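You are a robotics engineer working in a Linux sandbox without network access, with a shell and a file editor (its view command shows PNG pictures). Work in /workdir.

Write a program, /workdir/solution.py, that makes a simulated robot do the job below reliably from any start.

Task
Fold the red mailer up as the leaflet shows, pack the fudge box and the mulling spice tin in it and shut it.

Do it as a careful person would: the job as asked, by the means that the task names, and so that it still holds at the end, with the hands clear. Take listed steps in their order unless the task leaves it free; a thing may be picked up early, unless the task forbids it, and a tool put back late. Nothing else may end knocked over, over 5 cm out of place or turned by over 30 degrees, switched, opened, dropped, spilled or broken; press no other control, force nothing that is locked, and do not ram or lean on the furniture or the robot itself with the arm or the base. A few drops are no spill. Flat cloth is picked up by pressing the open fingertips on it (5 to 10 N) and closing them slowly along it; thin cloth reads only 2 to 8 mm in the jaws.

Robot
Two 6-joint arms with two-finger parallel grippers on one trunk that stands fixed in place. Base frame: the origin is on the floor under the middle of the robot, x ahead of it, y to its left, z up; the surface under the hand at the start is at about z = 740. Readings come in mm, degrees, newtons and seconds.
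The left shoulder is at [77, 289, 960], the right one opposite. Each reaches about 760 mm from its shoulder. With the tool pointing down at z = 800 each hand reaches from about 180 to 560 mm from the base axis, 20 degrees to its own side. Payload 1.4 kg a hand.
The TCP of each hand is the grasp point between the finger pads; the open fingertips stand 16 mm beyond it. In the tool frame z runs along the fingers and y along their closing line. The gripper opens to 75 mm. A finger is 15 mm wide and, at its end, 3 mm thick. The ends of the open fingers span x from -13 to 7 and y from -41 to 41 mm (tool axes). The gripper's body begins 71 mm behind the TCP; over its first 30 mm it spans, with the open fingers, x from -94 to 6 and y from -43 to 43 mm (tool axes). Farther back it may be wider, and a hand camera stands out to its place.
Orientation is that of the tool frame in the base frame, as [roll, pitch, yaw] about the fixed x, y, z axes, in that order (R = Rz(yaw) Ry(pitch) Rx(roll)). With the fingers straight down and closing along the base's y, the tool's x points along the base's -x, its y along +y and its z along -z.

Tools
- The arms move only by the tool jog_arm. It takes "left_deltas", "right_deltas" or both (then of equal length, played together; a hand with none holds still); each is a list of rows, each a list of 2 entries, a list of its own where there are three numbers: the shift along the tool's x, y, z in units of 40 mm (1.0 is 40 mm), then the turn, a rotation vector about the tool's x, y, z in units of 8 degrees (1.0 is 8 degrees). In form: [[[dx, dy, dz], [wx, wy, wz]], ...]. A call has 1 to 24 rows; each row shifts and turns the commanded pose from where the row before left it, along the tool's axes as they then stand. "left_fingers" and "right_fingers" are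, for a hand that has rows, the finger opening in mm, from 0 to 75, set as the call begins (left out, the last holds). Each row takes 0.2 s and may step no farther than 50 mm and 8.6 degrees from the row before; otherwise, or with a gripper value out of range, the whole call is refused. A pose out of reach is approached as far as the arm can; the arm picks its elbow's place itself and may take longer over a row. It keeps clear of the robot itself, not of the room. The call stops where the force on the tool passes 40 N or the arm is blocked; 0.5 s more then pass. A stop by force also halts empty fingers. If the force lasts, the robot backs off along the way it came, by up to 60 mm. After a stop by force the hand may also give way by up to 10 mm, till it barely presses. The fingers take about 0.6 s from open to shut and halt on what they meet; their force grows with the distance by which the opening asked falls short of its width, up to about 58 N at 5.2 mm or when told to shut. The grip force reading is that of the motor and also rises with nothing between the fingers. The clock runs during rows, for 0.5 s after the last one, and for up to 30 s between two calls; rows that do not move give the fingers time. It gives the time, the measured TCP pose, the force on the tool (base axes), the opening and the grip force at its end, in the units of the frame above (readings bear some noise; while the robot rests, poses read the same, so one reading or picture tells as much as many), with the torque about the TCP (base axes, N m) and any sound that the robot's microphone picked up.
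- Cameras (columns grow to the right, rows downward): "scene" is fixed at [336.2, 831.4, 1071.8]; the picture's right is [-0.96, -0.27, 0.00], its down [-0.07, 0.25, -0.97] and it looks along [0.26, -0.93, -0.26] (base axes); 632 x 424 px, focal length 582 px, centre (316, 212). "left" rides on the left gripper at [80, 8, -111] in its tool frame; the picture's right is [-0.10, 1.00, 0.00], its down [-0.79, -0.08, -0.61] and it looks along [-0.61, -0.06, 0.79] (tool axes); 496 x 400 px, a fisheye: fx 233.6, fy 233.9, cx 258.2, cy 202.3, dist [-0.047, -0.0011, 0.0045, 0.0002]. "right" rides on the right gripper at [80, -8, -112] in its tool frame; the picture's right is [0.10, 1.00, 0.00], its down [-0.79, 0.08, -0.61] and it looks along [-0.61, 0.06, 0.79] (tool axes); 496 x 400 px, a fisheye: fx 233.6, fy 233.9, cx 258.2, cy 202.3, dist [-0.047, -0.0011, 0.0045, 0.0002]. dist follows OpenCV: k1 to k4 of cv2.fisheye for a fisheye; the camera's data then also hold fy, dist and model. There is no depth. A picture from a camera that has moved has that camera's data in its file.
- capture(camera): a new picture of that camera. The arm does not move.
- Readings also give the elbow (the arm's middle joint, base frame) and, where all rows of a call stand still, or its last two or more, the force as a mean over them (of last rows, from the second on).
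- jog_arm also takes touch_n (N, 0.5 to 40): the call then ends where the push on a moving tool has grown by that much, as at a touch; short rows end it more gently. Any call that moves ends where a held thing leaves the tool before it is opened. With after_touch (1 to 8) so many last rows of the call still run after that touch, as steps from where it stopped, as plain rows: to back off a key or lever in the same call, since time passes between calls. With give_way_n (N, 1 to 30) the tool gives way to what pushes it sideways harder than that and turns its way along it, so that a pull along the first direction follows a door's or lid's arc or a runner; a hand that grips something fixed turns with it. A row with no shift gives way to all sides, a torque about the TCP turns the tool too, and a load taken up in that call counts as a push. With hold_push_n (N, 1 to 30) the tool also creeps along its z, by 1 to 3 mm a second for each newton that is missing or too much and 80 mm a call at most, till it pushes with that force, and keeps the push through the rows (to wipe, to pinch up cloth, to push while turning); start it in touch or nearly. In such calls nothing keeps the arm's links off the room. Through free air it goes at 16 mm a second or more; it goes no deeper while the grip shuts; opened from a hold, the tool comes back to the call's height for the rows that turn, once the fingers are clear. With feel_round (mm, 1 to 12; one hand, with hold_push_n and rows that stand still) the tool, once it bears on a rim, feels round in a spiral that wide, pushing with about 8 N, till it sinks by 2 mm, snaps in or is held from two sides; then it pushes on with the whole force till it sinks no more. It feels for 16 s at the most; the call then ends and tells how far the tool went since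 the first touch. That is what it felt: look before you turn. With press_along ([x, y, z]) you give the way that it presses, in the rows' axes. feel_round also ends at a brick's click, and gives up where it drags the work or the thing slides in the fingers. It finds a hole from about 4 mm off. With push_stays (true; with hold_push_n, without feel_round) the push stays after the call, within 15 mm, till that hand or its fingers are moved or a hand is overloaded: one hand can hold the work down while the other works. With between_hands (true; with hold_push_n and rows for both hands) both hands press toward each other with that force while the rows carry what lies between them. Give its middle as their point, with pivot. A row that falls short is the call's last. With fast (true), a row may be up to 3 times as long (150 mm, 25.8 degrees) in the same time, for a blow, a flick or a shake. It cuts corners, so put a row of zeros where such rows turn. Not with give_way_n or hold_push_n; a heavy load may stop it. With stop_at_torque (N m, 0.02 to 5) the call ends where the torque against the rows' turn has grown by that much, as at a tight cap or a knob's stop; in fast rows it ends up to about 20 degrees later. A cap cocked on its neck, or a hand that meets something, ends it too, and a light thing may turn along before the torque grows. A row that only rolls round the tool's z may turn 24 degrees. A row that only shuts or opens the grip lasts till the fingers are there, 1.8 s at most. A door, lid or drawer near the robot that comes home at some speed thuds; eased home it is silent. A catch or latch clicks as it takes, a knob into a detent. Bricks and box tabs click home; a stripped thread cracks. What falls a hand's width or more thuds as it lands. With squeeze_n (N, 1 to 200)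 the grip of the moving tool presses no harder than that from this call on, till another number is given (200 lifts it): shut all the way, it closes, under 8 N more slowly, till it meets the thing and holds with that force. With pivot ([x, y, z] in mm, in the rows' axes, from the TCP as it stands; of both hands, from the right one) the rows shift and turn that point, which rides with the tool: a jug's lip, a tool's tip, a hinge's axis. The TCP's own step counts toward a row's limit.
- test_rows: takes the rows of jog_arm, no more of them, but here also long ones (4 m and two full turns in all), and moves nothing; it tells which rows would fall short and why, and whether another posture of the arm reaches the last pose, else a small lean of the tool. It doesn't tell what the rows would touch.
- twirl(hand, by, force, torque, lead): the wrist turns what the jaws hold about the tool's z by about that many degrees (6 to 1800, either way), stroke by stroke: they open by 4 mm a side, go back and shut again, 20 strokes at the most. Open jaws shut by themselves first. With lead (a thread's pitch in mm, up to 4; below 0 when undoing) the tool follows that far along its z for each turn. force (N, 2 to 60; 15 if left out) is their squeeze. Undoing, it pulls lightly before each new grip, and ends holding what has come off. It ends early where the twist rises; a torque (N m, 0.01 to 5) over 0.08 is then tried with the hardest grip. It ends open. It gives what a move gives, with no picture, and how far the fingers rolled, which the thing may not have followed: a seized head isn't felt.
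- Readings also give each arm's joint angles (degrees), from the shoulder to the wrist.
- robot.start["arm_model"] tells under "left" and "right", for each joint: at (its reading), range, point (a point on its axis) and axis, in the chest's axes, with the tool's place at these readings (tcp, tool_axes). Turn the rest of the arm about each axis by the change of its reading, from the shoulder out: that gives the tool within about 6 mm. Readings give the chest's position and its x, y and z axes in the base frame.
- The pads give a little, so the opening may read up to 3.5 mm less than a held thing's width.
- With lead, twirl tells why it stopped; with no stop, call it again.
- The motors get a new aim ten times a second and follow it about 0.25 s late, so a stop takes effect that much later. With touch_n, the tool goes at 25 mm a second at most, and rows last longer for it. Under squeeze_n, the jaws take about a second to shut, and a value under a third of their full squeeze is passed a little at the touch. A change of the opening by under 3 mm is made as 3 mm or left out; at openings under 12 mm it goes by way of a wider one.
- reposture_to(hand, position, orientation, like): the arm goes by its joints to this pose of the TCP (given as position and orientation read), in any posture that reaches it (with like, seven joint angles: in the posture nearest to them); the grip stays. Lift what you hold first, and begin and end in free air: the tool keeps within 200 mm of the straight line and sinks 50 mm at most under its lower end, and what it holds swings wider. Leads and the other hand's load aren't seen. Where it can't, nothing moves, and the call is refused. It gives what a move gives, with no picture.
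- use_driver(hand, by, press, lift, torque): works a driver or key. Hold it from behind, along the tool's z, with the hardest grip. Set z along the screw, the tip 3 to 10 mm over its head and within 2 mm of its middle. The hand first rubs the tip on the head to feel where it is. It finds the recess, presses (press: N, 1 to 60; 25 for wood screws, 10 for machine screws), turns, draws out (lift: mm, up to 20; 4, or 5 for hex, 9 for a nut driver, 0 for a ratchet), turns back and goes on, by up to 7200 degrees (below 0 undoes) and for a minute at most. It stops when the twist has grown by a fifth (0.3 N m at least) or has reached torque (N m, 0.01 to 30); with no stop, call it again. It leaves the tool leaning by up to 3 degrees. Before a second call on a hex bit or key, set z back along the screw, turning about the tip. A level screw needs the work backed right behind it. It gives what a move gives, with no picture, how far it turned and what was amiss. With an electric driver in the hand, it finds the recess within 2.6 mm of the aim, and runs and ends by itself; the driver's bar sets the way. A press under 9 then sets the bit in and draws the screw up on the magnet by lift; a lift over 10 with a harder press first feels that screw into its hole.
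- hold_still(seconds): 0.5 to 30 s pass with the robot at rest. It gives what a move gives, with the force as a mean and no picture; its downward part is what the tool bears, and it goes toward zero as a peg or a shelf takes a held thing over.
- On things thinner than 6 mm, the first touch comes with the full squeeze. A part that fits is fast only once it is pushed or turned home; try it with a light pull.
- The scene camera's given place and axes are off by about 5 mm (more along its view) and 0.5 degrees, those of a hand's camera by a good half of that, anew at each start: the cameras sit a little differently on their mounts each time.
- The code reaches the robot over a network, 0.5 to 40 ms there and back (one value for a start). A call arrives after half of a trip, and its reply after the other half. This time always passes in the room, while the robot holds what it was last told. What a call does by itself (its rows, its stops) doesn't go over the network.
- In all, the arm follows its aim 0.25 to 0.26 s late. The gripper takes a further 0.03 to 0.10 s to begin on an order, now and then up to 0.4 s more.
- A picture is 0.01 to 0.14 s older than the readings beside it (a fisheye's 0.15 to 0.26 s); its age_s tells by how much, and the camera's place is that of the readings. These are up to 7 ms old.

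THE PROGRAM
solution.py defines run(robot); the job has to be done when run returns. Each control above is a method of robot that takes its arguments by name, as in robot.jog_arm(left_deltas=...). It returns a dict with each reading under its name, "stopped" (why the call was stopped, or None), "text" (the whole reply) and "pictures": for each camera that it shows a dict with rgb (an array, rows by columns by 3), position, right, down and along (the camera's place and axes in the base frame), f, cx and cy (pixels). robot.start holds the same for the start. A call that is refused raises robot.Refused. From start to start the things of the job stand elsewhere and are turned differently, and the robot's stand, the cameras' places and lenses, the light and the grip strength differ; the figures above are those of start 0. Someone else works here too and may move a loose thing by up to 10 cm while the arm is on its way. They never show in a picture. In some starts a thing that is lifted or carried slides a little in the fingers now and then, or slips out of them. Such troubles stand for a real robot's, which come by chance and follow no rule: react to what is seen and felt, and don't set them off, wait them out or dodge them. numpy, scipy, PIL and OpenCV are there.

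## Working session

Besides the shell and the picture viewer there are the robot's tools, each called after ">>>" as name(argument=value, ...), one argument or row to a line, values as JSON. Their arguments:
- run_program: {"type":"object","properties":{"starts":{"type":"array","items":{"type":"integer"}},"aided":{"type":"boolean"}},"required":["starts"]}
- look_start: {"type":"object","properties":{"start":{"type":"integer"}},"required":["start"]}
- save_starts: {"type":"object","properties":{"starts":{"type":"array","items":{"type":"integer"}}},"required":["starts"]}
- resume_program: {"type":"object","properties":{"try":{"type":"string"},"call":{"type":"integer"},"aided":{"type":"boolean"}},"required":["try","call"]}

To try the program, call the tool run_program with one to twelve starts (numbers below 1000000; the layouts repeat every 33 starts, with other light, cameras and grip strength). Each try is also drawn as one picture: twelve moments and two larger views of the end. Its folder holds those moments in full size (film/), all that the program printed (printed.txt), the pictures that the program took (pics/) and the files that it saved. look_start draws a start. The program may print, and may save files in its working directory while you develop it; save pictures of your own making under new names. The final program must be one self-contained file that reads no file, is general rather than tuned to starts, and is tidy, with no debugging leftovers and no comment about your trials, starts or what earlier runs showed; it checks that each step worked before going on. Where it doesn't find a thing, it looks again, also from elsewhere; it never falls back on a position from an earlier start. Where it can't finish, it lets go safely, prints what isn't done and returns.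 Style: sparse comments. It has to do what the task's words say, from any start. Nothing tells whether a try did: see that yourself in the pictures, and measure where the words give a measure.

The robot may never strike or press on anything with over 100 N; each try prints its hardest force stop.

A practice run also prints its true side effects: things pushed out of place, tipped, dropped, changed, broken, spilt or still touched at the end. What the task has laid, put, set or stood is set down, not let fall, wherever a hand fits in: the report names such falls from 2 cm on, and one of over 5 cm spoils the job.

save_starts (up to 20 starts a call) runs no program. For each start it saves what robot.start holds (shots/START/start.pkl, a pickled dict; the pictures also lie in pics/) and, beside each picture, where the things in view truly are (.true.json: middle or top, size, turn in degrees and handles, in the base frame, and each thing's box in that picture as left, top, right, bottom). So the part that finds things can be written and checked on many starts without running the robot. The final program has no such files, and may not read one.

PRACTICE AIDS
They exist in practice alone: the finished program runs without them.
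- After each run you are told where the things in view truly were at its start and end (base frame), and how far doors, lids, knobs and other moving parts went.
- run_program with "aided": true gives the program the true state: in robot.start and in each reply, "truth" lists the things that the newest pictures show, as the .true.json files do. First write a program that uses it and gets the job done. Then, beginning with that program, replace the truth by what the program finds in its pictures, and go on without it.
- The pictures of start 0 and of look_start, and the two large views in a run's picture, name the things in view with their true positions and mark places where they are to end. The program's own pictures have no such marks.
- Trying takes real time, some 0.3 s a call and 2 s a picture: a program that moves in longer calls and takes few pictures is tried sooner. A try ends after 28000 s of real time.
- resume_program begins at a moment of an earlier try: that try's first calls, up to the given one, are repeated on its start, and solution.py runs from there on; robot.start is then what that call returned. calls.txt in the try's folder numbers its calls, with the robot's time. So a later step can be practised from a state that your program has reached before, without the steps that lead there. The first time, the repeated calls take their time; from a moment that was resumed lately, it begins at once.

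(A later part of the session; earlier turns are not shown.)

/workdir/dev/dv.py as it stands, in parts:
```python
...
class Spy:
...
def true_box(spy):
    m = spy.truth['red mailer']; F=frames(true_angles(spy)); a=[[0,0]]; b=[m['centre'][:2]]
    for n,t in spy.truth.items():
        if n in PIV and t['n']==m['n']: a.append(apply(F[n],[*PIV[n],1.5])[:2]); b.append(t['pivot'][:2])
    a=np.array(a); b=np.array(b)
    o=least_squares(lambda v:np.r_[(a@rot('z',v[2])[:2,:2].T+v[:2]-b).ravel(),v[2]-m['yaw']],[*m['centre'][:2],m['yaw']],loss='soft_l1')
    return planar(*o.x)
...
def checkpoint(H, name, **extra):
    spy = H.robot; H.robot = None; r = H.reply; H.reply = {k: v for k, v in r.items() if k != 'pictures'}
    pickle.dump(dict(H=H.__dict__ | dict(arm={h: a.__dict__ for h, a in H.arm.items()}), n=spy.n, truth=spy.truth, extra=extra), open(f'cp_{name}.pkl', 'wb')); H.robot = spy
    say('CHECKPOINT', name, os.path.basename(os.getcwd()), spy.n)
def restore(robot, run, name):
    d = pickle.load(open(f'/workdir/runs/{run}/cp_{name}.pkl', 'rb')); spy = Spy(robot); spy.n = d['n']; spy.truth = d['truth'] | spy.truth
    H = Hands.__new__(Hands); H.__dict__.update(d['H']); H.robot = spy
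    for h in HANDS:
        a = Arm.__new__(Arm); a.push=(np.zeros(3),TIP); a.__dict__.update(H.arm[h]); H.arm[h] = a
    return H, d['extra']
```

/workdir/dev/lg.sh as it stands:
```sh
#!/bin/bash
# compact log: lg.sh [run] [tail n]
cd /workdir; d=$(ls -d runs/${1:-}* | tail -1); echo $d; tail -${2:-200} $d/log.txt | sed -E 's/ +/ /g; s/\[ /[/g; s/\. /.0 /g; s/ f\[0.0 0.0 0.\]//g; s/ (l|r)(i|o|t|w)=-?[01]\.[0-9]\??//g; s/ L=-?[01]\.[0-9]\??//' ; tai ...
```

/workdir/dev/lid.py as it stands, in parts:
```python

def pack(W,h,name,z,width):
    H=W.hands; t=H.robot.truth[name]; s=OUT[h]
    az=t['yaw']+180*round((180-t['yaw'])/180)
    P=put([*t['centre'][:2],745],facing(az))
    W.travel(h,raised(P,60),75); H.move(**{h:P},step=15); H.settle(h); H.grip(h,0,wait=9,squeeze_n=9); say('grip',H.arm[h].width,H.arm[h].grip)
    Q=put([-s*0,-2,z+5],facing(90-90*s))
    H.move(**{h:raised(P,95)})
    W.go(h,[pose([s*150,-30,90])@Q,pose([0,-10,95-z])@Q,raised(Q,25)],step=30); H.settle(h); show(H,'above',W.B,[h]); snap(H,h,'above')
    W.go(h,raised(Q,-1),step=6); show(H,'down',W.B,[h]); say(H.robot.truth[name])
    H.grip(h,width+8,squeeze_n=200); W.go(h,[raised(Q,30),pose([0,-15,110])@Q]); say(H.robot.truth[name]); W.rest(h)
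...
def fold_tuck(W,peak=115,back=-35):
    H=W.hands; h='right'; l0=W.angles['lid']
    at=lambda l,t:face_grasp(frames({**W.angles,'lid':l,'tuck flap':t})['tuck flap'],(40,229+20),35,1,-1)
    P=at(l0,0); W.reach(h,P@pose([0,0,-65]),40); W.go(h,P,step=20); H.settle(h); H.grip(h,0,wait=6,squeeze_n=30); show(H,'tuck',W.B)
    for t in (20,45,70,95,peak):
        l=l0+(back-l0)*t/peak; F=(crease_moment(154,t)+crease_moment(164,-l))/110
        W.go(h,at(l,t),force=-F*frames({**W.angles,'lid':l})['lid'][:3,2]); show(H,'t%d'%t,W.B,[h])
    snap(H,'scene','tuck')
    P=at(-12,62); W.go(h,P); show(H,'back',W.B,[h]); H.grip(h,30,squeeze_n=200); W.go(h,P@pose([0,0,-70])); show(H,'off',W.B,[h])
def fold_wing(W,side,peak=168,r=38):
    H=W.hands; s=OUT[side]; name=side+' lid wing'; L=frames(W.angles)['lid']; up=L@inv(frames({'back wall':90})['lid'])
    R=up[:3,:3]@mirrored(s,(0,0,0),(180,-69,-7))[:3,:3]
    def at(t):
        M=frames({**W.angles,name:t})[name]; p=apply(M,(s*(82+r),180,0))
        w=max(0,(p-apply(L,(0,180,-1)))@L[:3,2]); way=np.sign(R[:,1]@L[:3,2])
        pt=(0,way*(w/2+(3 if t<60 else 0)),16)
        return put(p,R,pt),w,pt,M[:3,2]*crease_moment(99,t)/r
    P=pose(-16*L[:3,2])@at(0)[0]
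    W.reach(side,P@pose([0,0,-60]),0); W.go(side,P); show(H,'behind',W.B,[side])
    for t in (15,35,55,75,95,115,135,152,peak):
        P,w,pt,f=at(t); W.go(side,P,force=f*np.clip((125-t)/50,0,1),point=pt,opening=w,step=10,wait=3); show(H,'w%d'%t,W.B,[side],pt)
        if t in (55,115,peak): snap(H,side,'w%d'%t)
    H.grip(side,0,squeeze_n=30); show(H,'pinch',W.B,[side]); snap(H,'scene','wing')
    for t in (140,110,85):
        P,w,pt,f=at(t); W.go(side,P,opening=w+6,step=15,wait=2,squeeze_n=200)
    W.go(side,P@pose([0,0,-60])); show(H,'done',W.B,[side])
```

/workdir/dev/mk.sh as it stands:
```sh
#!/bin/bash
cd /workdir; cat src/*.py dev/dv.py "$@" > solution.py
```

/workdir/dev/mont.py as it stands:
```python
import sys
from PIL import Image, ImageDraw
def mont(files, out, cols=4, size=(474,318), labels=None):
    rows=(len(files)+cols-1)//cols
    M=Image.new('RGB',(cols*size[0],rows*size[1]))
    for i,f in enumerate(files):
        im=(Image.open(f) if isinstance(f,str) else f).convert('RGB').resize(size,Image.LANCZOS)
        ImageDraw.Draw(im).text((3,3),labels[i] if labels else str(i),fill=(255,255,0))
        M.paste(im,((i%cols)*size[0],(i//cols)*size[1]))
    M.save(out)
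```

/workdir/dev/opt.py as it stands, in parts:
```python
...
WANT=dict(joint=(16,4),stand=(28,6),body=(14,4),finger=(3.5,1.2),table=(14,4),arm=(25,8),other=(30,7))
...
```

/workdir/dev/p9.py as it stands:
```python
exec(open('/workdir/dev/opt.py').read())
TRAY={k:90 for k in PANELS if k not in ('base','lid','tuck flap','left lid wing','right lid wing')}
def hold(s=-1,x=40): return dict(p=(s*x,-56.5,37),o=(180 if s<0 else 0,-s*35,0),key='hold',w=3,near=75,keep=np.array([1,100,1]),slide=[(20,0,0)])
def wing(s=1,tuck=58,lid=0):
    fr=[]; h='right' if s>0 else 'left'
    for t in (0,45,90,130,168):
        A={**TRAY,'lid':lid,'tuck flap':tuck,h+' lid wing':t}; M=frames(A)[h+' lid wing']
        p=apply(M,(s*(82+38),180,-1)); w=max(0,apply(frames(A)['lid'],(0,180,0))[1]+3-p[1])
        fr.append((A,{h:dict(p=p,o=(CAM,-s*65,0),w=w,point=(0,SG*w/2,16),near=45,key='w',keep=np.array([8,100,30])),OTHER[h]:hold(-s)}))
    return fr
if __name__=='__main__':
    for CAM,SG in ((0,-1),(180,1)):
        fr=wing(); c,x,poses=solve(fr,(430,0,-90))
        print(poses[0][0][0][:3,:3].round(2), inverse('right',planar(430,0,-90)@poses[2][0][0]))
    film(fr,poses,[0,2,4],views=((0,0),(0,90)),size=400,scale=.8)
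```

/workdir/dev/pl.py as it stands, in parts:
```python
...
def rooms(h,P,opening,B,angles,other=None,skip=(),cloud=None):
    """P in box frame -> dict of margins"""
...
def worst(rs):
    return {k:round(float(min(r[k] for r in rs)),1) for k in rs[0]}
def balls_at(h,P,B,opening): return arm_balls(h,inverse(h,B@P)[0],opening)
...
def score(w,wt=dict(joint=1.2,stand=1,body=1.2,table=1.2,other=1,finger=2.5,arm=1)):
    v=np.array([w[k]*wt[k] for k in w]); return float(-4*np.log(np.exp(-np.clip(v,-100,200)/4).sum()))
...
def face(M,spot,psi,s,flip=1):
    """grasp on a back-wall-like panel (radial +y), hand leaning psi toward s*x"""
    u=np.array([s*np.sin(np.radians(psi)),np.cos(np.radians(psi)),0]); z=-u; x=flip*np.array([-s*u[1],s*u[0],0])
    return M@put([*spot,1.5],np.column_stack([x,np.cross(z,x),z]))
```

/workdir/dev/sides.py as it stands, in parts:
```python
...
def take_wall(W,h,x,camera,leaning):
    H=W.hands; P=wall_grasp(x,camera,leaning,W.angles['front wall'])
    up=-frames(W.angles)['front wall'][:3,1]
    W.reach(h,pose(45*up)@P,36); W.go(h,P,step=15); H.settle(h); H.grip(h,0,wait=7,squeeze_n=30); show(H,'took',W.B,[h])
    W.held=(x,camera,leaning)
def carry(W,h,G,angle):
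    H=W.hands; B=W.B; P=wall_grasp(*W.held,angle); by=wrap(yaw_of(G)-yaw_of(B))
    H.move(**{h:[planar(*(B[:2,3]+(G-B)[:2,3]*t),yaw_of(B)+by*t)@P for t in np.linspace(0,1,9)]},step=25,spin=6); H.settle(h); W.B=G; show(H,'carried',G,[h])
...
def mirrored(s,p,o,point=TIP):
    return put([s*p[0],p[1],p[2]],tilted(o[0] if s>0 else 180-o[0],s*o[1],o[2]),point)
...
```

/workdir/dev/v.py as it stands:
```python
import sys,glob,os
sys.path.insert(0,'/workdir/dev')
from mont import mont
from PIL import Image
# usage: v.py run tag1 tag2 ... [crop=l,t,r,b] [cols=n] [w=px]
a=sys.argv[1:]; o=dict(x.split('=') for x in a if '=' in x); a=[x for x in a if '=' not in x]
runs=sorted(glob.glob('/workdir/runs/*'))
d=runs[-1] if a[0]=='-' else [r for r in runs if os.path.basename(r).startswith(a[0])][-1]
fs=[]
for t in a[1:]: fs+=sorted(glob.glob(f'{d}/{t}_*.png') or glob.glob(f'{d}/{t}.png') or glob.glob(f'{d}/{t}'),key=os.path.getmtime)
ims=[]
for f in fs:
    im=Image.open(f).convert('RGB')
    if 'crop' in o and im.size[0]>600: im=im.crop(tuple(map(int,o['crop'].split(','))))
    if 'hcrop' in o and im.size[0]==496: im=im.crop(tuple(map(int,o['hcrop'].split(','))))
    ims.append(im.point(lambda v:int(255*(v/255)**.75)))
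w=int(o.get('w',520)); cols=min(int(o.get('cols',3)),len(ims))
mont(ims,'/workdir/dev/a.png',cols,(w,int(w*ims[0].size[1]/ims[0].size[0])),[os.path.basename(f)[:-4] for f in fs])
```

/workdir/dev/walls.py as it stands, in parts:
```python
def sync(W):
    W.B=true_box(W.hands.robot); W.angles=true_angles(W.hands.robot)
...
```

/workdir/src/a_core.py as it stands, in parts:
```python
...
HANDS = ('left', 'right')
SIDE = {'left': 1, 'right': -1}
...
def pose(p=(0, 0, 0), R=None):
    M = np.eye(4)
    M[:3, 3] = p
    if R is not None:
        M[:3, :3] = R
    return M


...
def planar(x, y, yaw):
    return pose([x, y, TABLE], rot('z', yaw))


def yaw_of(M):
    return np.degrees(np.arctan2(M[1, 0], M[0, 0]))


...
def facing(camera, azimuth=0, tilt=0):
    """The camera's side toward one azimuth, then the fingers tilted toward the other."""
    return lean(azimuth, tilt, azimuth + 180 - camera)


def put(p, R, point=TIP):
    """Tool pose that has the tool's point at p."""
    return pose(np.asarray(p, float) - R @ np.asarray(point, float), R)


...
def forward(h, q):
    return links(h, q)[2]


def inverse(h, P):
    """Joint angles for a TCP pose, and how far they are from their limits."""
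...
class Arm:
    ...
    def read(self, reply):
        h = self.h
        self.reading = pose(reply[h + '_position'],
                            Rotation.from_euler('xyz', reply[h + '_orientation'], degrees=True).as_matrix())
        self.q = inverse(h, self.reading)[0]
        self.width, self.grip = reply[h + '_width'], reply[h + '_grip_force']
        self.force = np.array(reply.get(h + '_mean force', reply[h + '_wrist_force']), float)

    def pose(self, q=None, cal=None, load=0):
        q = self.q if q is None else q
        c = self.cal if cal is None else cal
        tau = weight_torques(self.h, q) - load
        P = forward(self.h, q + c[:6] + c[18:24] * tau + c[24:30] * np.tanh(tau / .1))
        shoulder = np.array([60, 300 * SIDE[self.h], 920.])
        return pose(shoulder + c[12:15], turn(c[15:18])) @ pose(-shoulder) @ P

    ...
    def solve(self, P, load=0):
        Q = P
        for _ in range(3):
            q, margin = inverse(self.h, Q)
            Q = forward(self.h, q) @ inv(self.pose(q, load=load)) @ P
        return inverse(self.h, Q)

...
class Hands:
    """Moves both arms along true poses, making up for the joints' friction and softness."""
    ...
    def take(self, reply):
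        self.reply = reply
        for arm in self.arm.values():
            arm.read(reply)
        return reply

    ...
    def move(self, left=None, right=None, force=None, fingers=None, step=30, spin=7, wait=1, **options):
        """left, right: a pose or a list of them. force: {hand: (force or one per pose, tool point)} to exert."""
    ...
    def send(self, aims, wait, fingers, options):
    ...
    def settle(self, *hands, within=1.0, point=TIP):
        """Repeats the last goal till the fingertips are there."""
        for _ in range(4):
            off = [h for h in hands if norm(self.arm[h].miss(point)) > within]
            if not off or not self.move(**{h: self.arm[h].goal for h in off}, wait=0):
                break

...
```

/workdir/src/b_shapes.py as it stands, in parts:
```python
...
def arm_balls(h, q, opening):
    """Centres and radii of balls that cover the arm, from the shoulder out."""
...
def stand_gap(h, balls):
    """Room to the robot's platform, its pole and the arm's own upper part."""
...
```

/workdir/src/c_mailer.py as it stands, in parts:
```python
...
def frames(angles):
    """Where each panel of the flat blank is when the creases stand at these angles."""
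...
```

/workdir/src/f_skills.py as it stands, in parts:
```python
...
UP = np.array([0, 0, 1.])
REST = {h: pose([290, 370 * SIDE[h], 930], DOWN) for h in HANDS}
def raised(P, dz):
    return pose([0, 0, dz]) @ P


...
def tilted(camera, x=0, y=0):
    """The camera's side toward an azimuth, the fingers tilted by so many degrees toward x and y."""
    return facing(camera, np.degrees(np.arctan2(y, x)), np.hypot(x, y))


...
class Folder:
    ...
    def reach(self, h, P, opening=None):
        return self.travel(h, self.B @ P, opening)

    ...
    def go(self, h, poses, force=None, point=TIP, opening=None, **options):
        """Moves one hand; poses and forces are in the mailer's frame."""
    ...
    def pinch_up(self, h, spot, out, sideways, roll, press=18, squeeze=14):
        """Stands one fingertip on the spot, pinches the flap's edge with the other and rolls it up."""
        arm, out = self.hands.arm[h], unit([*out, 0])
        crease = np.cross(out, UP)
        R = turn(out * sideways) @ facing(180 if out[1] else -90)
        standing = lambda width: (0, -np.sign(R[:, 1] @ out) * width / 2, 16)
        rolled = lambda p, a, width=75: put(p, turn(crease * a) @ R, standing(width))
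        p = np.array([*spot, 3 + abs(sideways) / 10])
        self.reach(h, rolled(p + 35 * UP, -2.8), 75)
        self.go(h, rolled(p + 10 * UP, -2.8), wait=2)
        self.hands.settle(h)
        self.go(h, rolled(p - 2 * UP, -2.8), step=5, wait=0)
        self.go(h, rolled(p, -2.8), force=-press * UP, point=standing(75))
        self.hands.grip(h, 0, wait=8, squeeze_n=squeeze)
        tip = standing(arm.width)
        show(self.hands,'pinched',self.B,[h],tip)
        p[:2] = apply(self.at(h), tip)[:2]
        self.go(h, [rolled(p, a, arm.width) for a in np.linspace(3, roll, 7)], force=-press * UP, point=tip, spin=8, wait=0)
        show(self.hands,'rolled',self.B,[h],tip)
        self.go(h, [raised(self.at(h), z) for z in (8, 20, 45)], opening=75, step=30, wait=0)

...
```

```bash
cd /workdir; python3 - <<'EOF'
import re
s=open('dev/lid.py').read()
s=s.replace("def pack(W,h,name,z,width):","def pack(W,h,name,z,width,squeeze):").replace("squeeze_n=9)","squeeze_n=squeeze)")
s=s.replace("Q=put([-s*0,-2,z+5],facing(90-90*s))","Q=put([0,3,z+8],tilted(90-90*s,0,9))").replace("width+8","width+6")
s=s.replace("(40,229+20),35,1,-1)","(42,229+20),42,1,-1)").replace("P@pose([0,0,-65]),40)","P@pose([0,0,-55]),40)")
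open('dev/lid.py','w').write(s)
EOF
cat > dev/e27.py <<'EOF'
def run(robot):
    H,x=restore(robot,'051_start2','tray'); spy=H.robot; W=Folder(H,true_box(spy)); sync(W)
    pack(W,'left','fudge box',3,42,10); sync(W); pack(W,'right','mulling spice tin',21,48,22); sync(W)
    checkpoint(H,'packed',B=W.B)
    take_wall(W,'left',-40,180,42); carry(W,'left',planar(400,0,-90),90); W.go('left',W.at('left'),force=-5*UP); sync(W)
    checkpoint(H,'held',B=W.B)
    fold_tuck(W); sync(W); checkpoint(H,'tuck',B=W.B)
    fold_wing(W,'right')
EOF
dev/mk.sh dev/flat.py dev/walls.py dev/sides.py dev/lid.py dev/e27.py
```

```text
(no output)
```

>>> resume_program(
  try="051_start2",
  call=305,
  aided=true,
)

```text
start 2: the program crashed; ended at 572 s after 63 calls; force stops 0; side effects: gift box front is still touched; picture: runs/053_start2/film.png
truly, at the start (base frame, mm): red mailer middle [394.0, 55.0, 741.0], turned -88.0 degrees; fudge box middle [485.0, 322.0, 749.0], turned 28.0 degrees; red mailer inside top [398.0, 55.0, 743.0], turned -88.0 degrees; mulling spice tin middle [320.0, -296.0, 749.0], turned -126.0 degrees; red mailer right front ear middle [312.0, -63.0, 741.0], turned to -0.0 degrees (shut 90.0, open 0.0); red mailer right inner wall middle [402.0, -139.0, 741.0], turned to 0.0 degrees (shut 90.0, open 0.0); red mailer right wall top middle [401.0, -105.0, 741.0], turned to 0.0 degrees (shut 90.0, open 0.0); red mailer right outer wall middle [399.0, -70.0, 741.0], turned to -0.0 degrees (shut 90.0, open 0.0); red mailer front wall middle [306.0, 51.0, 741.0], turned to 0.0 degrees (shut 90.0, open 0.0); red mailer right back ear middle [485.0, -56.0, 741.0], turned to 0.0 degrees (shut 90.0, open 0.0); red mailer back wall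 middle [482.0, 59.0, 741.0], turned to -0.0 degrees (shut 90.0, open 0.0); red mailer right lid wing middle [573.0, -43.0, 741.0], turned to 0.0 degrees (shut 90.0, open 0.0); red mailer left front ear middle [303.0, 166.0, 741.0], turned to -0.0 degrees (shut 90.0, open 0.0); red mailer left outer wall middle [389.0, 180.0, 741.0], turned to -0.0 degrees (shut 90.0, open 0.0); red mailer lid middle [568.0, 62.0, 741.0], turned to -0.0 degrees (shut 90.0, open 0.0); red mailer left inner wall middle [386.0, 249.0, 741.0], turned to 0.0 degrees (shut 90.0, open 0.0)
truly, at the end (base frame, mm): red mailer middle [401.0, 2.0, 741.0], turned -89.0 degrees; fudge box middle [401.0, -4.0, 752.0], turned -88.0 degrees; red mailer inside top [405.0, 2.0, 743.0], turned -89.0 degrees; mulling spice tin middle [395.0, 0.0, 770.0], turned -89.0 degrees; red mailer front wall middle [345.0, 1.0, 773.0], turned to 89.9 degrees (shut 90.0, open 0.0); red mailer left inner wall middle [399.0, 88.0, 774.0], turned to 89.4 degrees (shut 90.0, open 0.0); red mailer left wall top middle [399.0, 92.0, 805.0], turned to 89.9 degrees (shut 90.0, open 0.0); red mailer left outer wall middle [399.0, 95.0, 773.0], turned to 89.6 degrees (shut 90.0, open 0.0); red mailer left back ear middle [431.0, 93.0, 772.0], turned to 89.5 degrees (shut 90.0, open 0.0); red mailer tuck flap middle [455.0, 3.0, 933.0], turned to 53.6 degrees (shut 90.0, open 0.0); red mailer right lid wing middle [469.0, -102.0, 859.0], turned to 0.0 degrees (shut 90.0, open 0.0); red mailer back wall middle [458.0, 3.0, 773.0], turned to 89.1 degrees (shut 90.0, open 0.0); red mailer right inner wall middle [403.0, -85.0, 775.0], turned to 100.4 degrees (shut 90.0, open 0.0); red mailer lid middle [467.0, 3.0, 859.0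], turned to -7.5 degrees (shut 90.0, open 0.0); red mailer left lid wing middle [465.0, 108.0, 859.0], turned to -0.0 degrees (shut 90.0, open 0.0); red mailer right wall top middle [403.0, -88.0, 805.0], turned to 78.8 degrees (shut 90.0, open 0.0)
truly, parts that move: red mailer right front ear turns from 90 (shut) to 0 (open) degrees: -0 at the start, -0 to 89.5 on the way, 89.5 at the end; red mailer right inner wall turns from 90 (shut) to 0 (open) degrees: 0 at the start, 0 to 100.4 on the way, 100.4 at the end; red mailer right wall top turns from 90 (shut) to 0 (open) degrees: 0 at the start, 0 to 78.8 on the way, 78.8 at the end; red mailer right outer wall turns from 90 (shut) to 0 (open) degrees: -0 at the start, -0 to 89.7 on the way, 89.7 at the end; red mailer front wall turns from 90 (shut) to 0 (open) degrees: 0 at the start, 0 to 89.9 on the way, 89.9 at the end; red mailer right back ear turns from 90 (shut) to 0 (open) degrees: 0 at the start, 0 to 89.5 on the way, 89.5 at the end; red mailer back wall turns from 90 (shut) to 0 (open) degrees: -0 at the start, -0 to 89.4 on the way, 89.1 at the end; red mailer right lid wing turns from 90 (shut) to 0 (open) degrees: 0 at the start, 0 to 0 on the way, 0 at the end
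Traceback (most recent call last):
  File "solution.py", line 1038, in run
    fold_wing(W,'right')
    ~~~~~~~~~^^^^^^^^^^^
  File "solution.py", line 1023, in fold_wing
    W.reach(side,P@pose([0,0,-60]),0); W.go(side,P); show(H,'behind',W.B,[side])
    ~~~~~~~^^^^^^^^^^^^^^^^^^^^^^^^^^
  File "solution.py", line 676, in reach
    return self.travel(h, self.B @ P, opening)
           ~~~~~~~~~~~^^^^^^^^^^^^^^^^^^^^^^^^
  File "solution.py", line 673, in travel
    return self.hands.move(**{h: best[1]}, fingers=fingers, step=45, spin=8.3, squeeze_n=200)
           ~~~~~~~~~~~~~~~^^^^^^^^^^^^^^^^^^^^^^^^^^^^^^^^^^^^^^^^^^^^^^^^^^^^^^^^^^^^^^^^^^^
  File "solution.py", line 333, in move
    aims[h], heading[h] = self.aims_for(h, poses[h], pushes, point)
                          ~~~~~~~~~~~~~^^^^^^^^^^^^^^^^^^^^^^^^^^^^
  File "solution.py", line 359, in aims_for
    raise Trouble('a pose is out of the %s arm\'s reach' % h)
<run_path>.Trouble: a pose is out of the right arm's reach
```

```bash
cd /workdir; dev/lg.sh | sed -E 's/ (lbe|lfe|rbe|rfe|li|lo|lt|ri|ro|rt|B|F)=[-0-9.?]+//g' | cut -c1-220 | head -60
```

```text
runs/053_start2
grip 40.8 12.3
[318] above l:[3.8 6.2 37.3] e[3.8 3.2 1.3] w40.8 g12 | | [0.0 0.0 -0.] 0.0 0
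[320] down l:[-0.2 1.0 8.0 ] e[-0.2 -2.0 -2.0 ] w40.5 g12 | | [-0.0 -0.0 0.] 0.0 0
{'name': 'fudge box', 'centre': [422.0, -7.0, 756.0], 'size': [125.0, 42.0, 18.0], 'yaw': -91.0, 'tilt': 9, 'foot_top_z': [743.0, 769.0], 'n': 320}
{'name': 'fudge box', 'centre': [422.0, -7.0, 752.0], 'size': [125.0, 42.0, 18.0], 'yaw': -91.0, 'tilt': 0, 'foot_top_z': [743.0, 761.0], 'n': 322}
grip 47.8 17.6
[336] above r:[3.2 -4.2 45.9] e[3.2 -7.2 -8.1] w47.8 g18 | | [0.0 0.0 0.] 0.0 0
[338] down r:[0.5 -2.8 26.6] e[0.5 -5.8 -1.4] w47.8 g18 | | [0.0 0.0 -0.] 0.0 0
{'name': 'mulling spice tin', 'centre': [419.0, -2.0, 771.0], 'size': [80.0, 48.0, 18.0], 'yaw': -91.0, 'tilt': 5, 'foot_top_z': [760.0, 782.0], 'n': 338}
{'name': 'mulling spice tin', 'centre': [416.0, -3.0, 770.0], 'size': [80.0, 48.0, 18.0], 'yaw': -91.0, 'tilt': 0, 'foot_top_z': [761.0, 779.0], 'n': 340}
CHECKPOINT packed 053_start2 341
[346] took l:[-41.5 -56.6 35.7] e[-1.5 0.3 -1.8] w2.4 g30 | | [-0.3 0.5 0.4] 1.0 0
[351] carried l:[-41.3 -56.8 36.4] e[-1.3 -0.3 -1.1] w2.4 g30 | | [-1.7 1.4 1.1] 1.0 0
CHECKPOINT held 053_start2 352
[359] tuck l:[-41.0 -57.1 36.0 ] e[-0.3 -0.0 -0.4] f[0.0 0.0 -5.] w2.4 g30 r:[40.8 59.4 185.3] e[-1.2 0.4 -8.7] w2.4 g30 | | [0.0 -0.0 -0.] 1.0 0
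[360] t20 r:[41.8 61.0 184.8] e[-0.2 -4.7 -7.9] f[0.0 1.0 -0.1] w2.4 g30 | L=-2.2 T=12.4 | [-0.0 0.1 -0.1] 0.0 0
[361] t45 r:[42.3 72.7 182.0 ] e[0.3 -1.6 -5.8] f[-0.0 1.8 -0.5] w2.4 g30 | L=-6.1 T=36.6 | [-0.0 -0.0 -0.] 0.0 0
[362] t70 r:[42.5 85.4 175.7] e[0.5 2.1 -3.7] f[0.0 2.2 -0.9] w2.4 g30 | L=-12.2 T=63.1 | [-0.1 0.0 -0.1] 0.0 0
[363] t95 r:[42.2 94.8 169.4] e[0.2 1.8 1.3] f[0.0 2.6 -1.5] w2.4 g31 | L=-17.2 T=87.4 | [-0.0 0.1 -0.1] 0.0 0
[364] t115 r:[42.2 102.1 163.0 ] e[0.2 0.8 5.8] f[0.0 2.9 -2.1] w2.4 g31 | L=-21.8 T=107.1 | [-0.0 0.1 -0.1] 0.0 0
[366] back r:[43.6 67.1 180.0 ] e[1.6 1.2 -4.4] w2.4 g30 | L=-7.9 T=57.0 | [-0.1 0.0 -0.1] 0.0 0
[368] off r:[90.6 26.4 212.5] e[1.8 0.0 -5.8] w30.2 g0 | L=-7.5 T=53.6 | [-0.1 0.1 -0.1] 0.0 0
CHECKPOINT tuck 053_start2 368
  File "solution.py", line 1023, in fold_wing
    W.reach(side,P@pose([0,0,-60]),0); W.go(side,P); show(H,'behind',W.B,[side])
    ~~~~~~~^^^^^^^^^^^^^^^^^^^^^^^^^^
  File "solution.py", line 676, in reach
    return self.travel(h, self.B @ P, opening)
           ~~~~~~~~~~~^^^^^^^^^^^^^^^^^^^^^^^^
  File "solution.py", line 673, in travel
    return self.hands.move(**{h: best[1]}, fingers=fingers, step=45, spin=8.3, squeeze_n=200)
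           ~~~~~~~~~~~~~~~^^^^^^^^^^^^^^^^^^^^^^^^^^^^^^^^^^^^^^^^^^^^^^^^^^^^^^^^^^^^^^^^^^^
  File "solution.py", line 333, in move
    aims[h], heading[h] = self.aims_for(h, poses[h], pushes, point)
                          ~~~~~~~~~~~~~^^^^^^^^^^^^^^^^^^^^^^^^^^^^
  File "solution.py", line 359, in aims_for
    raise Trouble('a pose is out of the %s arm\'s reach' % h)
<run_path>.Trouble: a pose is out of the right arm's reach
```

```bash
cd /workdir
cat > dev/p13.py <<'EOF'
exec(open('/workdir/dev/p9.py').read().split("if __name__")[0])
for CAM,SG in ((0,-1),(180,1)):
    fr=wing(lid=-8)
    A,hs=fr[0]; fr.insert(0,(A,{'right':dict(hs['right'],p=hs['right']['p']+[50,16,20]),'left':hs['left']}))
    for A,hs in fr: hs['right']['o']=(CAM,-65,-6); hs['right']['keep']=np.array([30,100,30])
    c,x,poses=solve(fr,(400,0,-90))
    R=poses[0][0][0][:3,:3]; print(R.round(2)); 
    for p in poses: print(inverse('right',planar(400,0,-90)@p[0][0]))
EOF
python3 dev/p13.py
```

```text
cost 0.79 box [400.   0. -90.]
0 r p[170.  83. 144.] o[  3. -74.   7.] j13 | l p[-40. -56.  37.] o[180.  48.   0.]  
1 r p[120.  67. 124.] o[  3. -74.   7.] j15 | l p[-40. -56.  37.] o[180.  48.   0.]  
2 r p[111.  40. 128.] o[  3. -74.   7.]  | l p[-40. -56.  37.] o[180.  48.   0.]  
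3 r p[ 85.  27. 130.] o[  3. -74.   7.]  | l p[-40. -56.  37.] o[180.  48.   0.]  
4 r p[ 59.  35. 129.] o[  3. -74.   7.]  | l p[-40. -56.  37.] o[180.  48.   0.]  
5 r p[ 45.  55. 126.] o[  3. -74.   7.] b12 f2 | l p[-40. -56.  37.] o[180.  48.   0.]  
[[ 0.3 -0.1 -1. ]
 [ 0.1 -1.   0.1]
 [-0.9 -0.1 -0.3]]
(array([ -4.8,  36.7,  96.4,  44. ,  15.3, -95.6]), np.float64(13.263810520064425))
(array([  2.5,  31.9, 112.6,   8.4,  17.2, -70.3]), np.float64(15.188888960177707))
(array([  4.5,  24.6, 125.4,  -2.5,  18.2, -64.7]), np.float64(16.176790797961544))
(array([  9.4,  21.7, 132.7, -17.7,  21.2, -53.2]), np.float64(19.188303854562264))
(array([ 13.1,  24.4, 130.4, -24.5,  23.9, -46.4]), np.float64(21.94049459567249))
(array([ 14.1,  29.7, 122.3, -22.9,  24.7, -44.9]), np.float64(22.685747724235327))
cost 0.44 box [400.   0. -90.]
0 r p[170.  83. 144.] o[185. -71.  -4.] j11 | l p[-40. -56.  37.] o[180.  48.   0.]  
1 r p[120.  67. 124.] o[185. -71.  -4.]  | l p[-40. -56.  37.] o[180.  48.   0.]  
2 r p[111.  40. 128.] o[185. -71.  -4.]  | l p[-40. -56.  37.] o[180.  48.   0.]  
3 r p[ 85.  27. 130.] o[185. -71.  -4.]  | l p[-40. -56.  37.] o[180.  48.   0.]  
4 r p[ 59.  35. 129.] o[185. -71.  -4.] j15 | l p[-40. -56.  37.] o[180.  48.   0.]  
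5 r p[ 45.  55. 126.] o[185. -71.  -4.] j11 f2 | l p[-40. -56.  37.] o[180.  48.   0.]  
[[-0.3 -0.1 -0.9]
 [-0.   1.  -0.1]
 [ 0.9  0.  -0.3]]
(array([-7.4, 61.3, 70.7, 76.6, 21.9, 58.3]), np.float64(11.368255491166593))
(array([-0.9, 55.2, 86.8, 50.5, 19.6, 75.6]), np.float64(17.61649555187421))
(array([  0.3,  47.1, 102.3,  39.7,  19.4,  79.1]), np.float64(17.39431817391811))
(array([  4.4,  41.9, 112.5,  23. ,  19.2,  91.5]), np.float64(17.155261583110644))
(array([  8.1,  42.4, 112.5,  12. ,  19.7, 102.7]), np.float64(15.304379243140986))
(array([  9.6,  46.9, 104.2,  11.8,  20.1, 106.9]), np.float64(11.12601594873405))
```

```bash
cd /workdir; cat > dev/p13.py <<'EOF'
exec(open('/workdir/dev/p9.py').read().split("if __name__")[0])
WANT['joint']=(24,6)
CAM,SG=180,1
fr=wing(lid=-8)
A,hs=fr[0]; fr.insert(0,(A,{'right':dict(hs['right'],p=hs['right']['p']+[40,16,30]),'left':hs['left']}))
for A,hs in fr: hs['right']['o']=(CAM,-60,-5); hs['right']['keep']=np.array([5,100,5])
c,x,poses=solve(fr,(400,0,-105),free_box=(40,60,30))
for p in poses: print(inverse('right',planar(*x[-3:])@p[0][0]))
for B in (planar(400,0,-110),planar(400,0,-100),planar(400,-30,-110),planar(410,-30,-110)):
  hb=balls_at('left',put((-40,-56.5,37),tilted(180,42,0)),B,3); res=[]
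  for psi in (20,35,42,50,60):
   for flip in (1,-1):
    rs=[]
    for t in (-1,0,30,60,90,115):
        A={**TRAY,'lid':-30*t/115,'tuck flap':t}; P=face(frames(A)['tuck flap'],(42,229+20),psi,1,flip)@pose([0,0,-55*(t<0)])
        rs.append(rooms('right',P,3,B,A,hb,skip=('tuck flap',)))
    w=worst(rs); res.append((round(score(w),1),B[:2,3],round(yaw_of(B)),psi,flip,w))
  for r in sorted(res,key=lambda r:-r[0])[:2]: print(*r)
EOF
python3 dev/p13.py
```

```text
cost 1.41 box [381. -37. -93.]
0 r p[160.  83. 154.] o[180. -69.  -5.] j13 | l p[-40. -56.  37.] o[180.  48.   0.]  
1 r p[120.  67. 124.] o[180. -69.  -5.] j20 | l p[-40. -56.  37.] o[180.  48.   0.]  
2 r p[111.  40. 128.] o[180. -69.  -5.] j20 | l p[-40. -56.  37.] o[180.  48.   0.]  
3 r p[ 85.  27. 130.] o[180. -69.  -5.] j19 | l p[-40. -56.  37.] o[180.  48.   0.]  
4 r p[ 59.  35. 129.] o[180. -69.  -5.] j19 | l p[-40. -56.  37.] o[180.  48.   0.]  
5 r p[ 45.  55. 126.] o[180. -69.  -5.] j14 f2 | l p[-40. -56.  37.] o[180.  48.   0.]  
(array([-12.6,  53.1,  83.7,  74.6,  24.5,  59.9]), np.float64(13.423512501175495))
(array([-7.1, 50.3, 96.1, 53.3, 22.1, 72.5]), np.float64(20.10380279199893))
(array([ -6.1,  42.8, 110.1,  44.6,  21.8,  75.1]), np.float64(19.7835309336251))
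(array([ -1.7,  37.3, 119.7,  29.4,  20.9,  87. ]), np.float64(18.865300099693968))
(array([  2.6,  37.2, 120.3,  17.7,  20.8,  99. ]), np.float64(18.807942741105393))
(array([  4.4,  41.4, 113. ,  16.1,  21. , 103.9]), np.float64(14.052640390428763))
3.2 [400.   0.] -110 35 -1 {'joint': 2.7, 'stand': 53.5, 'body': 30.8, 'finger': 8.5, 'table': 123.3, 'arm': 122.3, 'other': 26.3}
-1.3 [400.   0.] -110 42 -1 {'joint': -1.1, 'stand': 51.5, 'body': 28.4, 'finger': 8.4, 'table': 122.8, 'arm': 129.7, 'other': 40.3}
2.1 [400.   0.] -100 35 -1 {'joint': 1.8, 'stand': 61.4, 'body': 30.8, 'finger': 8.5, 'table': 123.3, 'arm': 124.0, 'other': 26.3}
-1.0 [400.   0.] -100 42 -1 {'joint': -0.8, 'stand': 62.6, 'body': 28.4, 'finger': 8.4, 'table': 122.8, 'arm': 129.1, 'other': 40.3}
-1.5 [400. -30.] -110 35 -1 {'joint': -1.2, 'stand': 50.8, 'body': 30.8, 'finger': 8.5, 'table': 123.3, 'arm': 122.8, 'other': 26.3}
-2.0 [400. -30.] -110 20 -1 {'joint': 8.7, 'stand': 61.1, 'body': 30.5, 'finger': 9.6, 'table': 124.3, 'arm': 110.9, 'other': -1.8}
0.1 [410. -30.] -110 35 -1 {'joint': 0.1, 'stand': 57.3, 'body': 30.8, 'finger': 8.5, 'table': 123.3, 'arm': 123.0, 'other': 26.3}
-1.9 [410. -30.] -110 20 -1 {'joint': 9.7, 'stand': 67.6, 'body': 30.5, 'finger': 9.6, 'table': 124.3, 'arm': 111.3, 'other': -1.8}
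```

```bash
cd /workdir; python3 - <<'EOF'
s=open('dev/lid.py').read()
s=s.replace("R=up[:3,:3]@mirrored(s,(0,0,0),(180,-69,-7))[:3,:3]","R=mirrored(s,(0,0,0),(183,-70,-2))[:3,:3]").replace("W.reach(side,P@pose([0,0,-60]),0)","W.reach(side,P@pose([0,0,-40]),0)")
open('dev/lid.py','w').write(s)
EOF
cat > dev/e28.py <<'EOF'
def run(robot):
    H,x=restore(robot,'053_start2','tuck'); spy=H.robot; W=Folder(H,true_box(spy)); sync(W)
    fold_wing(W,'right'); sync(W); checkpoint(H,'rwing',B=W.B)
EOF
cat > dev/l2.sh <<'EOF'
#!/bin/bash
/workdir/dev/lg.sh "$@" | sed -E 's/ (lbe|lfe|rbe|rfe|li|lo|lt|ri|ro|rt|B|F)=[-0-9.?]+//g' | cut -c1-230
EOF
chmod +x dev/l2.sh; dev/mk.sh dev/flat.py dev/walls.py dev/sides.py dev/lid.py dev/e28.py
```

```text
(no output)
```

>>> resume_program(
  try="053_start2",
  call=368,
  aided=true,
)

```text
start 2: the program ran to its end; ended at 603 s after 21 calls; force stops 0; side effects: gift box front is still touched; picture: runs/054_start2/film.png
truly, at the start (base frame, mm): red mailer middle [394.0, 55.0, 741.0], turned -88.0 degrees; fudge box middle [485.0, 322.0, 749.0], turned 28.0 degrees; red mailer inside top [398.0, 55.0, 743.0], turned -88.0 degrees; mulling spice tin middle [320.0, -296.0, 749.0], turned -126.0 degrees; red mailer right front ear middle [312.0, -63.0, 741.0], turned to -0.0 degrees (shut 90.0, open 0.0); red mailer right inner wall middle [402.0, -139.0, 741.0], turned to 0.0 degrees (shut 90.0, open 0.0); red mailer right wall top middle [401.0, -105.0, 741.0], turned to 0.0 degrees (shut 90.0, open 0.0); red mailer right outer wall middle [399.0, -70.0, 741.0], turned to -0.0 degrees (shut 90.0, open 0.0); red mailer front wall middle [306.0, 51.0, 741.0], turned to 0.0 degrees (shut 90.0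, open 0.0); red mailer right back ear middle [485.0, -56.0, 741.0], turned to 0.0 degrees (shut 90.0, open 0.0); red mailer back wall middle [482.0, 59.0, 741.0], turned to -0.0 degrees (shut 90.0, open 0.0); red mailer right lid wing middle [573.0, -43.0, 741.0], turned to 0.0 degrees (shut 90.0, open 0.0); red mailer left front ear middle [303.0, 166.0, 741.0], turned to -0.0 degrees (shut 90.0, open 0.0); red mailer left outer wall middle [389.0, 180.0, 741.0], turned to -0.0 degrees (shut 90.0, open 0.0); red mailer lid middle [568.0, 62.0, 741.0], turned to -0.0 degrees (shut 90.0, open 0.0); red mailer left inner wall middle [386.0, 249.0, 741.0], turned to 0.0 degrees (shut 90.0, open 0.0)
truly, at the end (base frame, mm): red mailer middle [386.0, -7.0, 741.0], turned -93.0 degrees; fudge box middle [385.0, -13.0, 752.0], turned -93.0 degrees; mulling spice tin middle [380.0, -9.0, 770.0], turned -93.0 degrees; red mailer front wall middle [330.0, -4.0, 773.0], turned to 91.1 degrees (shut 90.0, open 0.0); red mailer right lid wing middle [428.0, -114.0, 860.0], turned to 14.6 degrees (shut 90.0, open 0.0); red mailer left inner wall middle [391.0, 79.0, 774.0], turned to 89.4 degrees (shut 90.0, open 0.0); red mailer left wall top middle [391.0, 83.0, 805.0], turned to 89.9 degrees (shut 90.0, open 0.0); red mailer left outer wall middle [391.0, 86.0, 773.0], turned to 89.6 degrees (shut 90.0, open 0.0); red mailer right wall top middle [381.0, -97.0, 805.0], turned to 78.8 degrees (shut 90.0, open 0.0); red mailer back wall middle [442.0, -10.0, 773.0], turned to 90.9 degrees (shut 90.0, open 0.0); red mailer lid middle [439.0, -10.0, 859.0], turned to 1.7 degrees (shut 90.0, open 0.0); red mailer left lid wing middle [445.0, 95.0, 860.0], turned to -0.0 degrees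 (shut 90.0, open 0.0); red mailer right outer wall middle [381.0, -100.0, 773.0], turned to 89.7 degrees (shut 90.0, open 0.0); red mailer right inner wall middle [382.0, -93.0, 775.0], turned to 100.4 degrees (shut 90.0, open 0.0); red mailer tuck flap middle [414.0, -8.0, 930.0], turned to 52.7 degrees (shut 90.0, open 0.0); mailer leaflet middle [806.0, -120.0, 873.0], turned -99.0 degrees
truly, parts that move: red mailer right front ear turns from 90 (shut) to 0 (open) degrees: -0 at the start, -0 to 89.5 on the way, 89.5 at the end; red mailer right inner wall turns from 90 (shut) to 0 (open) degrees: 0 at the start, 0 to 100.4 on the way, 100.4 at the end; red mailer right wall top turns from 90 (shut) to 0 (open) degrees: 0 at the start, 0 to 78.8 on the way, 78.8 at the end; red mailer right outer wall turns from 90 (shut) to 0 (open) degrees: -0 at the start, -0 to 89.7 on the way, 89.7 at the end; red mailer front wall turns from 90 (shut) to 0 (open) degrees: 0 at the start, 0 to 91.2 on the way, 91.1 at the end; red mailer right back ear turns from 90 (shut) to 0 (open) degrees: 0 at the start, 0 to 0 on the way, 0 at the end; red mailer back wall turns from 90 (shut) to 0 (open) degrees: -0 at the start, -0 to 91.2 on the way, 90.9 at the end; red mailer right lid wing turns from 90 (shut) to 0 (open) degrees: 0 at the start, 0 to 34 on the way, 14.6 at the end
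```

```bash
cd /workdir; dev/l2.sh; python3 dev/v.py - w55 w115 w168 wing cols=4 w=400
```

```text
runs/054_start2
[371] behind r:[122.0 80.5 109.0 ] e[2.2 -6.6 -12.8] w0.0 g41 | L=-7.5 T=53.6 | [0.0 -0.1 0.1] 0.0 0
[372] w15 r:[121.2 53.7 112.8] e[2.1 -4.3 -12.7] f[-0.3 -1.1 0.2] w10.8 g0 | L=-2.9 rw=7.6 T=53.6 | [-0.1 -0.6 -0.1] 1.0 0
[373] w35 r:[118.3 43.6 116.5] e[4.3 -2.4 -10.9] f[-1.1 -1.5 0.2] w22.7 g0 | rw=12.2 T=53.5 | [0.4 -1.8 -0.4] 2.0 1
[374] w55 r:[110.4 33.9 118.2] e[5.4 -2.5 -10.6] f[-2.1 -1.4 0.2] w32.7 g0 | L=6.4 rw=21.6 T=53.5 | [0.5 -2.0 -0.5] 2.0 1
[376] w75 r:[100.1 30.3 119.4] e[6.8 -0.2 -10.3] f[-3.1 -0.8 0.1] w38.3 g0 | L=11.1 rw=34.0 T=53.5 | [0.5 -2.9 -0.5] 2.0 2
[377] w95 r:[91.4 35.0 122.8] e[11.2 6.2 -7.0 ] f[-2.3 0.2 -0.0 ] w41.3 g0 | L=11.9 rw=30.5 T=53.4 | [0.3 -2.7 -0.4] 2.0 2
[378] w115 r:[81.1 41.5 123.2] e[13.8 9.8 -6.3] f[-0.8 0.4 -0.1] w37.0 g0 | L=11.6 rw=19.6 T=53.3 | [-0.4 -2.3 -0.2] 2.0 1
[380] w135 r:[66.5 46.2 123.9] e[10.3 7.5 -4.5] w30.8 g0 | L=9.7 rw=15.5 T=53.2 | [-0.3 -2.3 -0.2] 2.0 1
[381] w152 r:[56.0 49.3 121.4] e[6.9 1.9 -5.8] w21.3 g0 | L=9.3 rw=17.0 T=53.0 | [-0.3 -1.8 -0.1] 1.0 1
[382] w168 r:[47.1 54.2 119.3] e[2.0 -2.9 -6.4] w11.1 g0 | L=6.8 rw=17.7 T=52.9 | [-1.1 -1.2 0.0 ] 1.0 0
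[384] pinch r:[44.6 57.5 119.6] e[-0.3 -5.5 -6.2] w0.0 g6 | L=4.0 rw=23.8 T=52.9 | [-1.0 -0.8 0.2] 1.0 0
[389] done r:[145.3 47.0 140.7] e[2.9 -3.7 -10.1] w47.5 g0 | rw=14.6 T=52.7 | [8.6 -15.1 -4.2] 0.0 0
CHECKPOINT rwing 054_start2 389
```

View /workdir/dev/a.png

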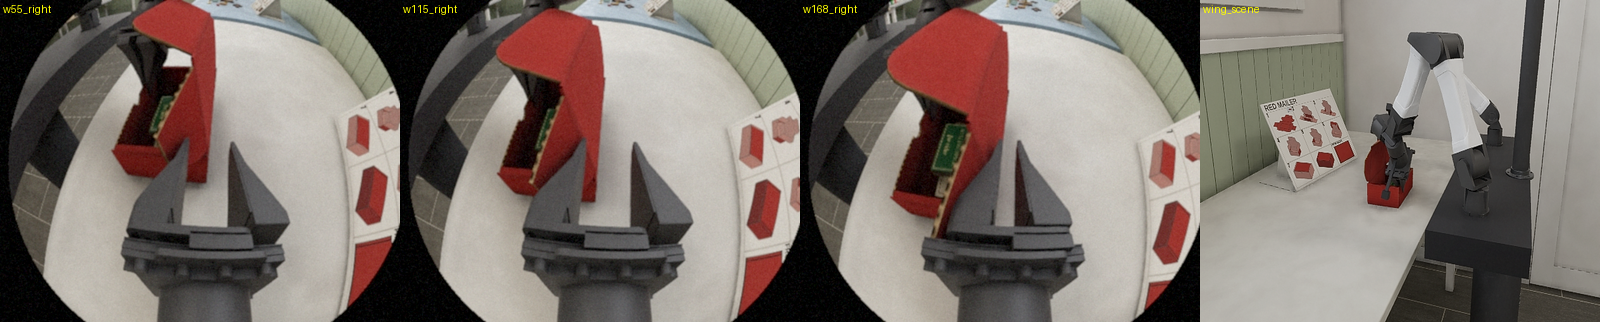

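```bash
cd /workdir; tail -5 runs/054_start2/calls.txt | cut -c1-300; ls runs/054_start2/pics | head; cat runs/054_start2/pics/*right.json | head -c 700; ls -la runs/054_start2
```

```text
385 598.2 s capture
386 599.4 s jog_arm
387 600.7 s jog_arm
388 602.0 s jog_arm
389 603.2 s jog_arm
439_right.json
439_right.png
443_right.json
443_right.png
447_right.json
447_right.png
449_scene.json
449_scene.png
{"position": [456.8, -200.5, 979.2], "right": [0.9923, 0.0987, 0.0751], "down": [0.1235, -0.8413, -0.5264], "along": [0.0111, 0.5316, -0.847], "f": 233.6, "cx": 258.2, "cy": 202.3, "fy": 233.9, "dist": [-0.047, -0.0011, 0.0045, 0.0002], "model": "fisheye", "age_s": 0.202}{"position": [455.3, -172.3, 984.4], "right": [0.9899, 0.072, 0.1216], "down": [0.1254, -0.8443, -0.5211], "along": [0.0651, 0.531, -0.8448], "f": 233.6, "cx": 258.2, "cy": 202.3, "fy": 233.9, "dist": [-0.047, -0.0011, 0.0045, 0.0002], "model": "fisheye", "age_s": 0.206}{"position": [460.5, -140.6, 979.6], "right": [0.989, 0.1072, 0.1019], "down": [0.1453, -0.8323, -0.535], "along": [0.0275, 0.544, -0.8386], "f": 233.6, "cx"total 2460
drwxr-xr-x  4 agent agent    4096 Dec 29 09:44 .
drwxr-xr-x 55 agent agent    4096 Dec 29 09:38 ..
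-rw-r--r--  1 agent agent    7616 Jan  1  1970 calls.txt
-rw-r--r--  1 agent agent   12301 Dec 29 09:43 cp_rwing.pkl
drwxr-xr-x  2 agent agent    4096 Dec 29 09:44 film
-rw-r--r--  1 agent agent 1125543 Jan  1  1970 film.png
-rw-r--r--  1 agent agent    2798 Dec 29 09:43 log.txt
drwxr-xr-x  2 agent agent    4096 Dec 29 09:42 pics
-rw-r--r--  1 agent agent       0 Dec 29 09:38 printed.txt
-rw-r--r--  1 agent agent   51130 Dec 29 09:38 solution.py
-rw-r--r--  1 agent agent  316126 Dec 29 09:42 w115_right.png
-rw-r--r--  1 agent agent  315447 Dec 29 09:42 w168_right.png
-rw-r--r--  1 agent agent  314560 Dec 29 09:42 w55_right.png
-rw-r--r--  1 agent agent  336803 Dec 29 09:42 wing_scene.png
```

```bash
cd /workdir; cat > dev/e29.py <<'EOF'
def run(robot):
    spy=Spy(robot); H=Hands(spy); rng=np.random.default_rng(1); D=[]
    H.move(**{h:raised(REST[h],60) for h in HANDS})
    def ok(h,q):
        P=forward(h,q); b=arm_balls(h,q,75)
        return inverse(h,P)[1]>8 and 12<q[4]<168 and (b[9:,2]-b[9:,3]).min()>800 and stand_gap(h,b)>25 and (SIDE[h]*b[9:,1]-b[9:,3]).min()>25 and b[9:,0].max()<600 and P[2,3]<1000 and P[2,2]<.25 and q[2]>25
    qs={h:inverse(h,H.arm[h].aim)[0] for h in HANDS}
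    for i in range(70):
        aims={}; new={}
        for h in HANDS:
            for k in range(2000):
                sc=(25 if i%3==0 else 8 if i%3==1 else 1.2)
                q=qs[h]+rng.standard_normal(6)*sc*np.array([.5,.5,.7,1.3,1.3,1.3])
                if all(ok(h,qs[h]+(q-qs[h])*t) for t in (1,.5,.25,.75)): break
            else: q=qs[h]
            new[h]=q
        n=int(max(np.abs(new[h]-qs[h]).max() for h in HANDS)/6)+1
        aims={h:[forward(h,qs[h]+(new[h]-qs[h])*t) for t in np.arange(1,n+1)/n] for h in HANDS}
        q0={h:H.arm[h].q.copy() for h in HANDS}
        good=H.send(aims,1,{},{})
        q1={h:H.arm[h].q.copy() for h in HANDS}
        if i%4==0: H.take(spy.hold_still(seconds=2))
        for h in HANDS:
            D.append((h,good,qs[h],new[h],q0[h],q1[h],H.arm[h].q.copy(),H.reply[h+'_joint angles'],H.reply[h+'_wrist_force'],H.reply[h+'_torque'])); qs[h]=inverse(h,H.arm[h].aim)[0]
    pickle.dump(D,open('servo.pkl','wb'))
EOF
dev/mk.sh dev/e29.py
```

```text
(no output)
```

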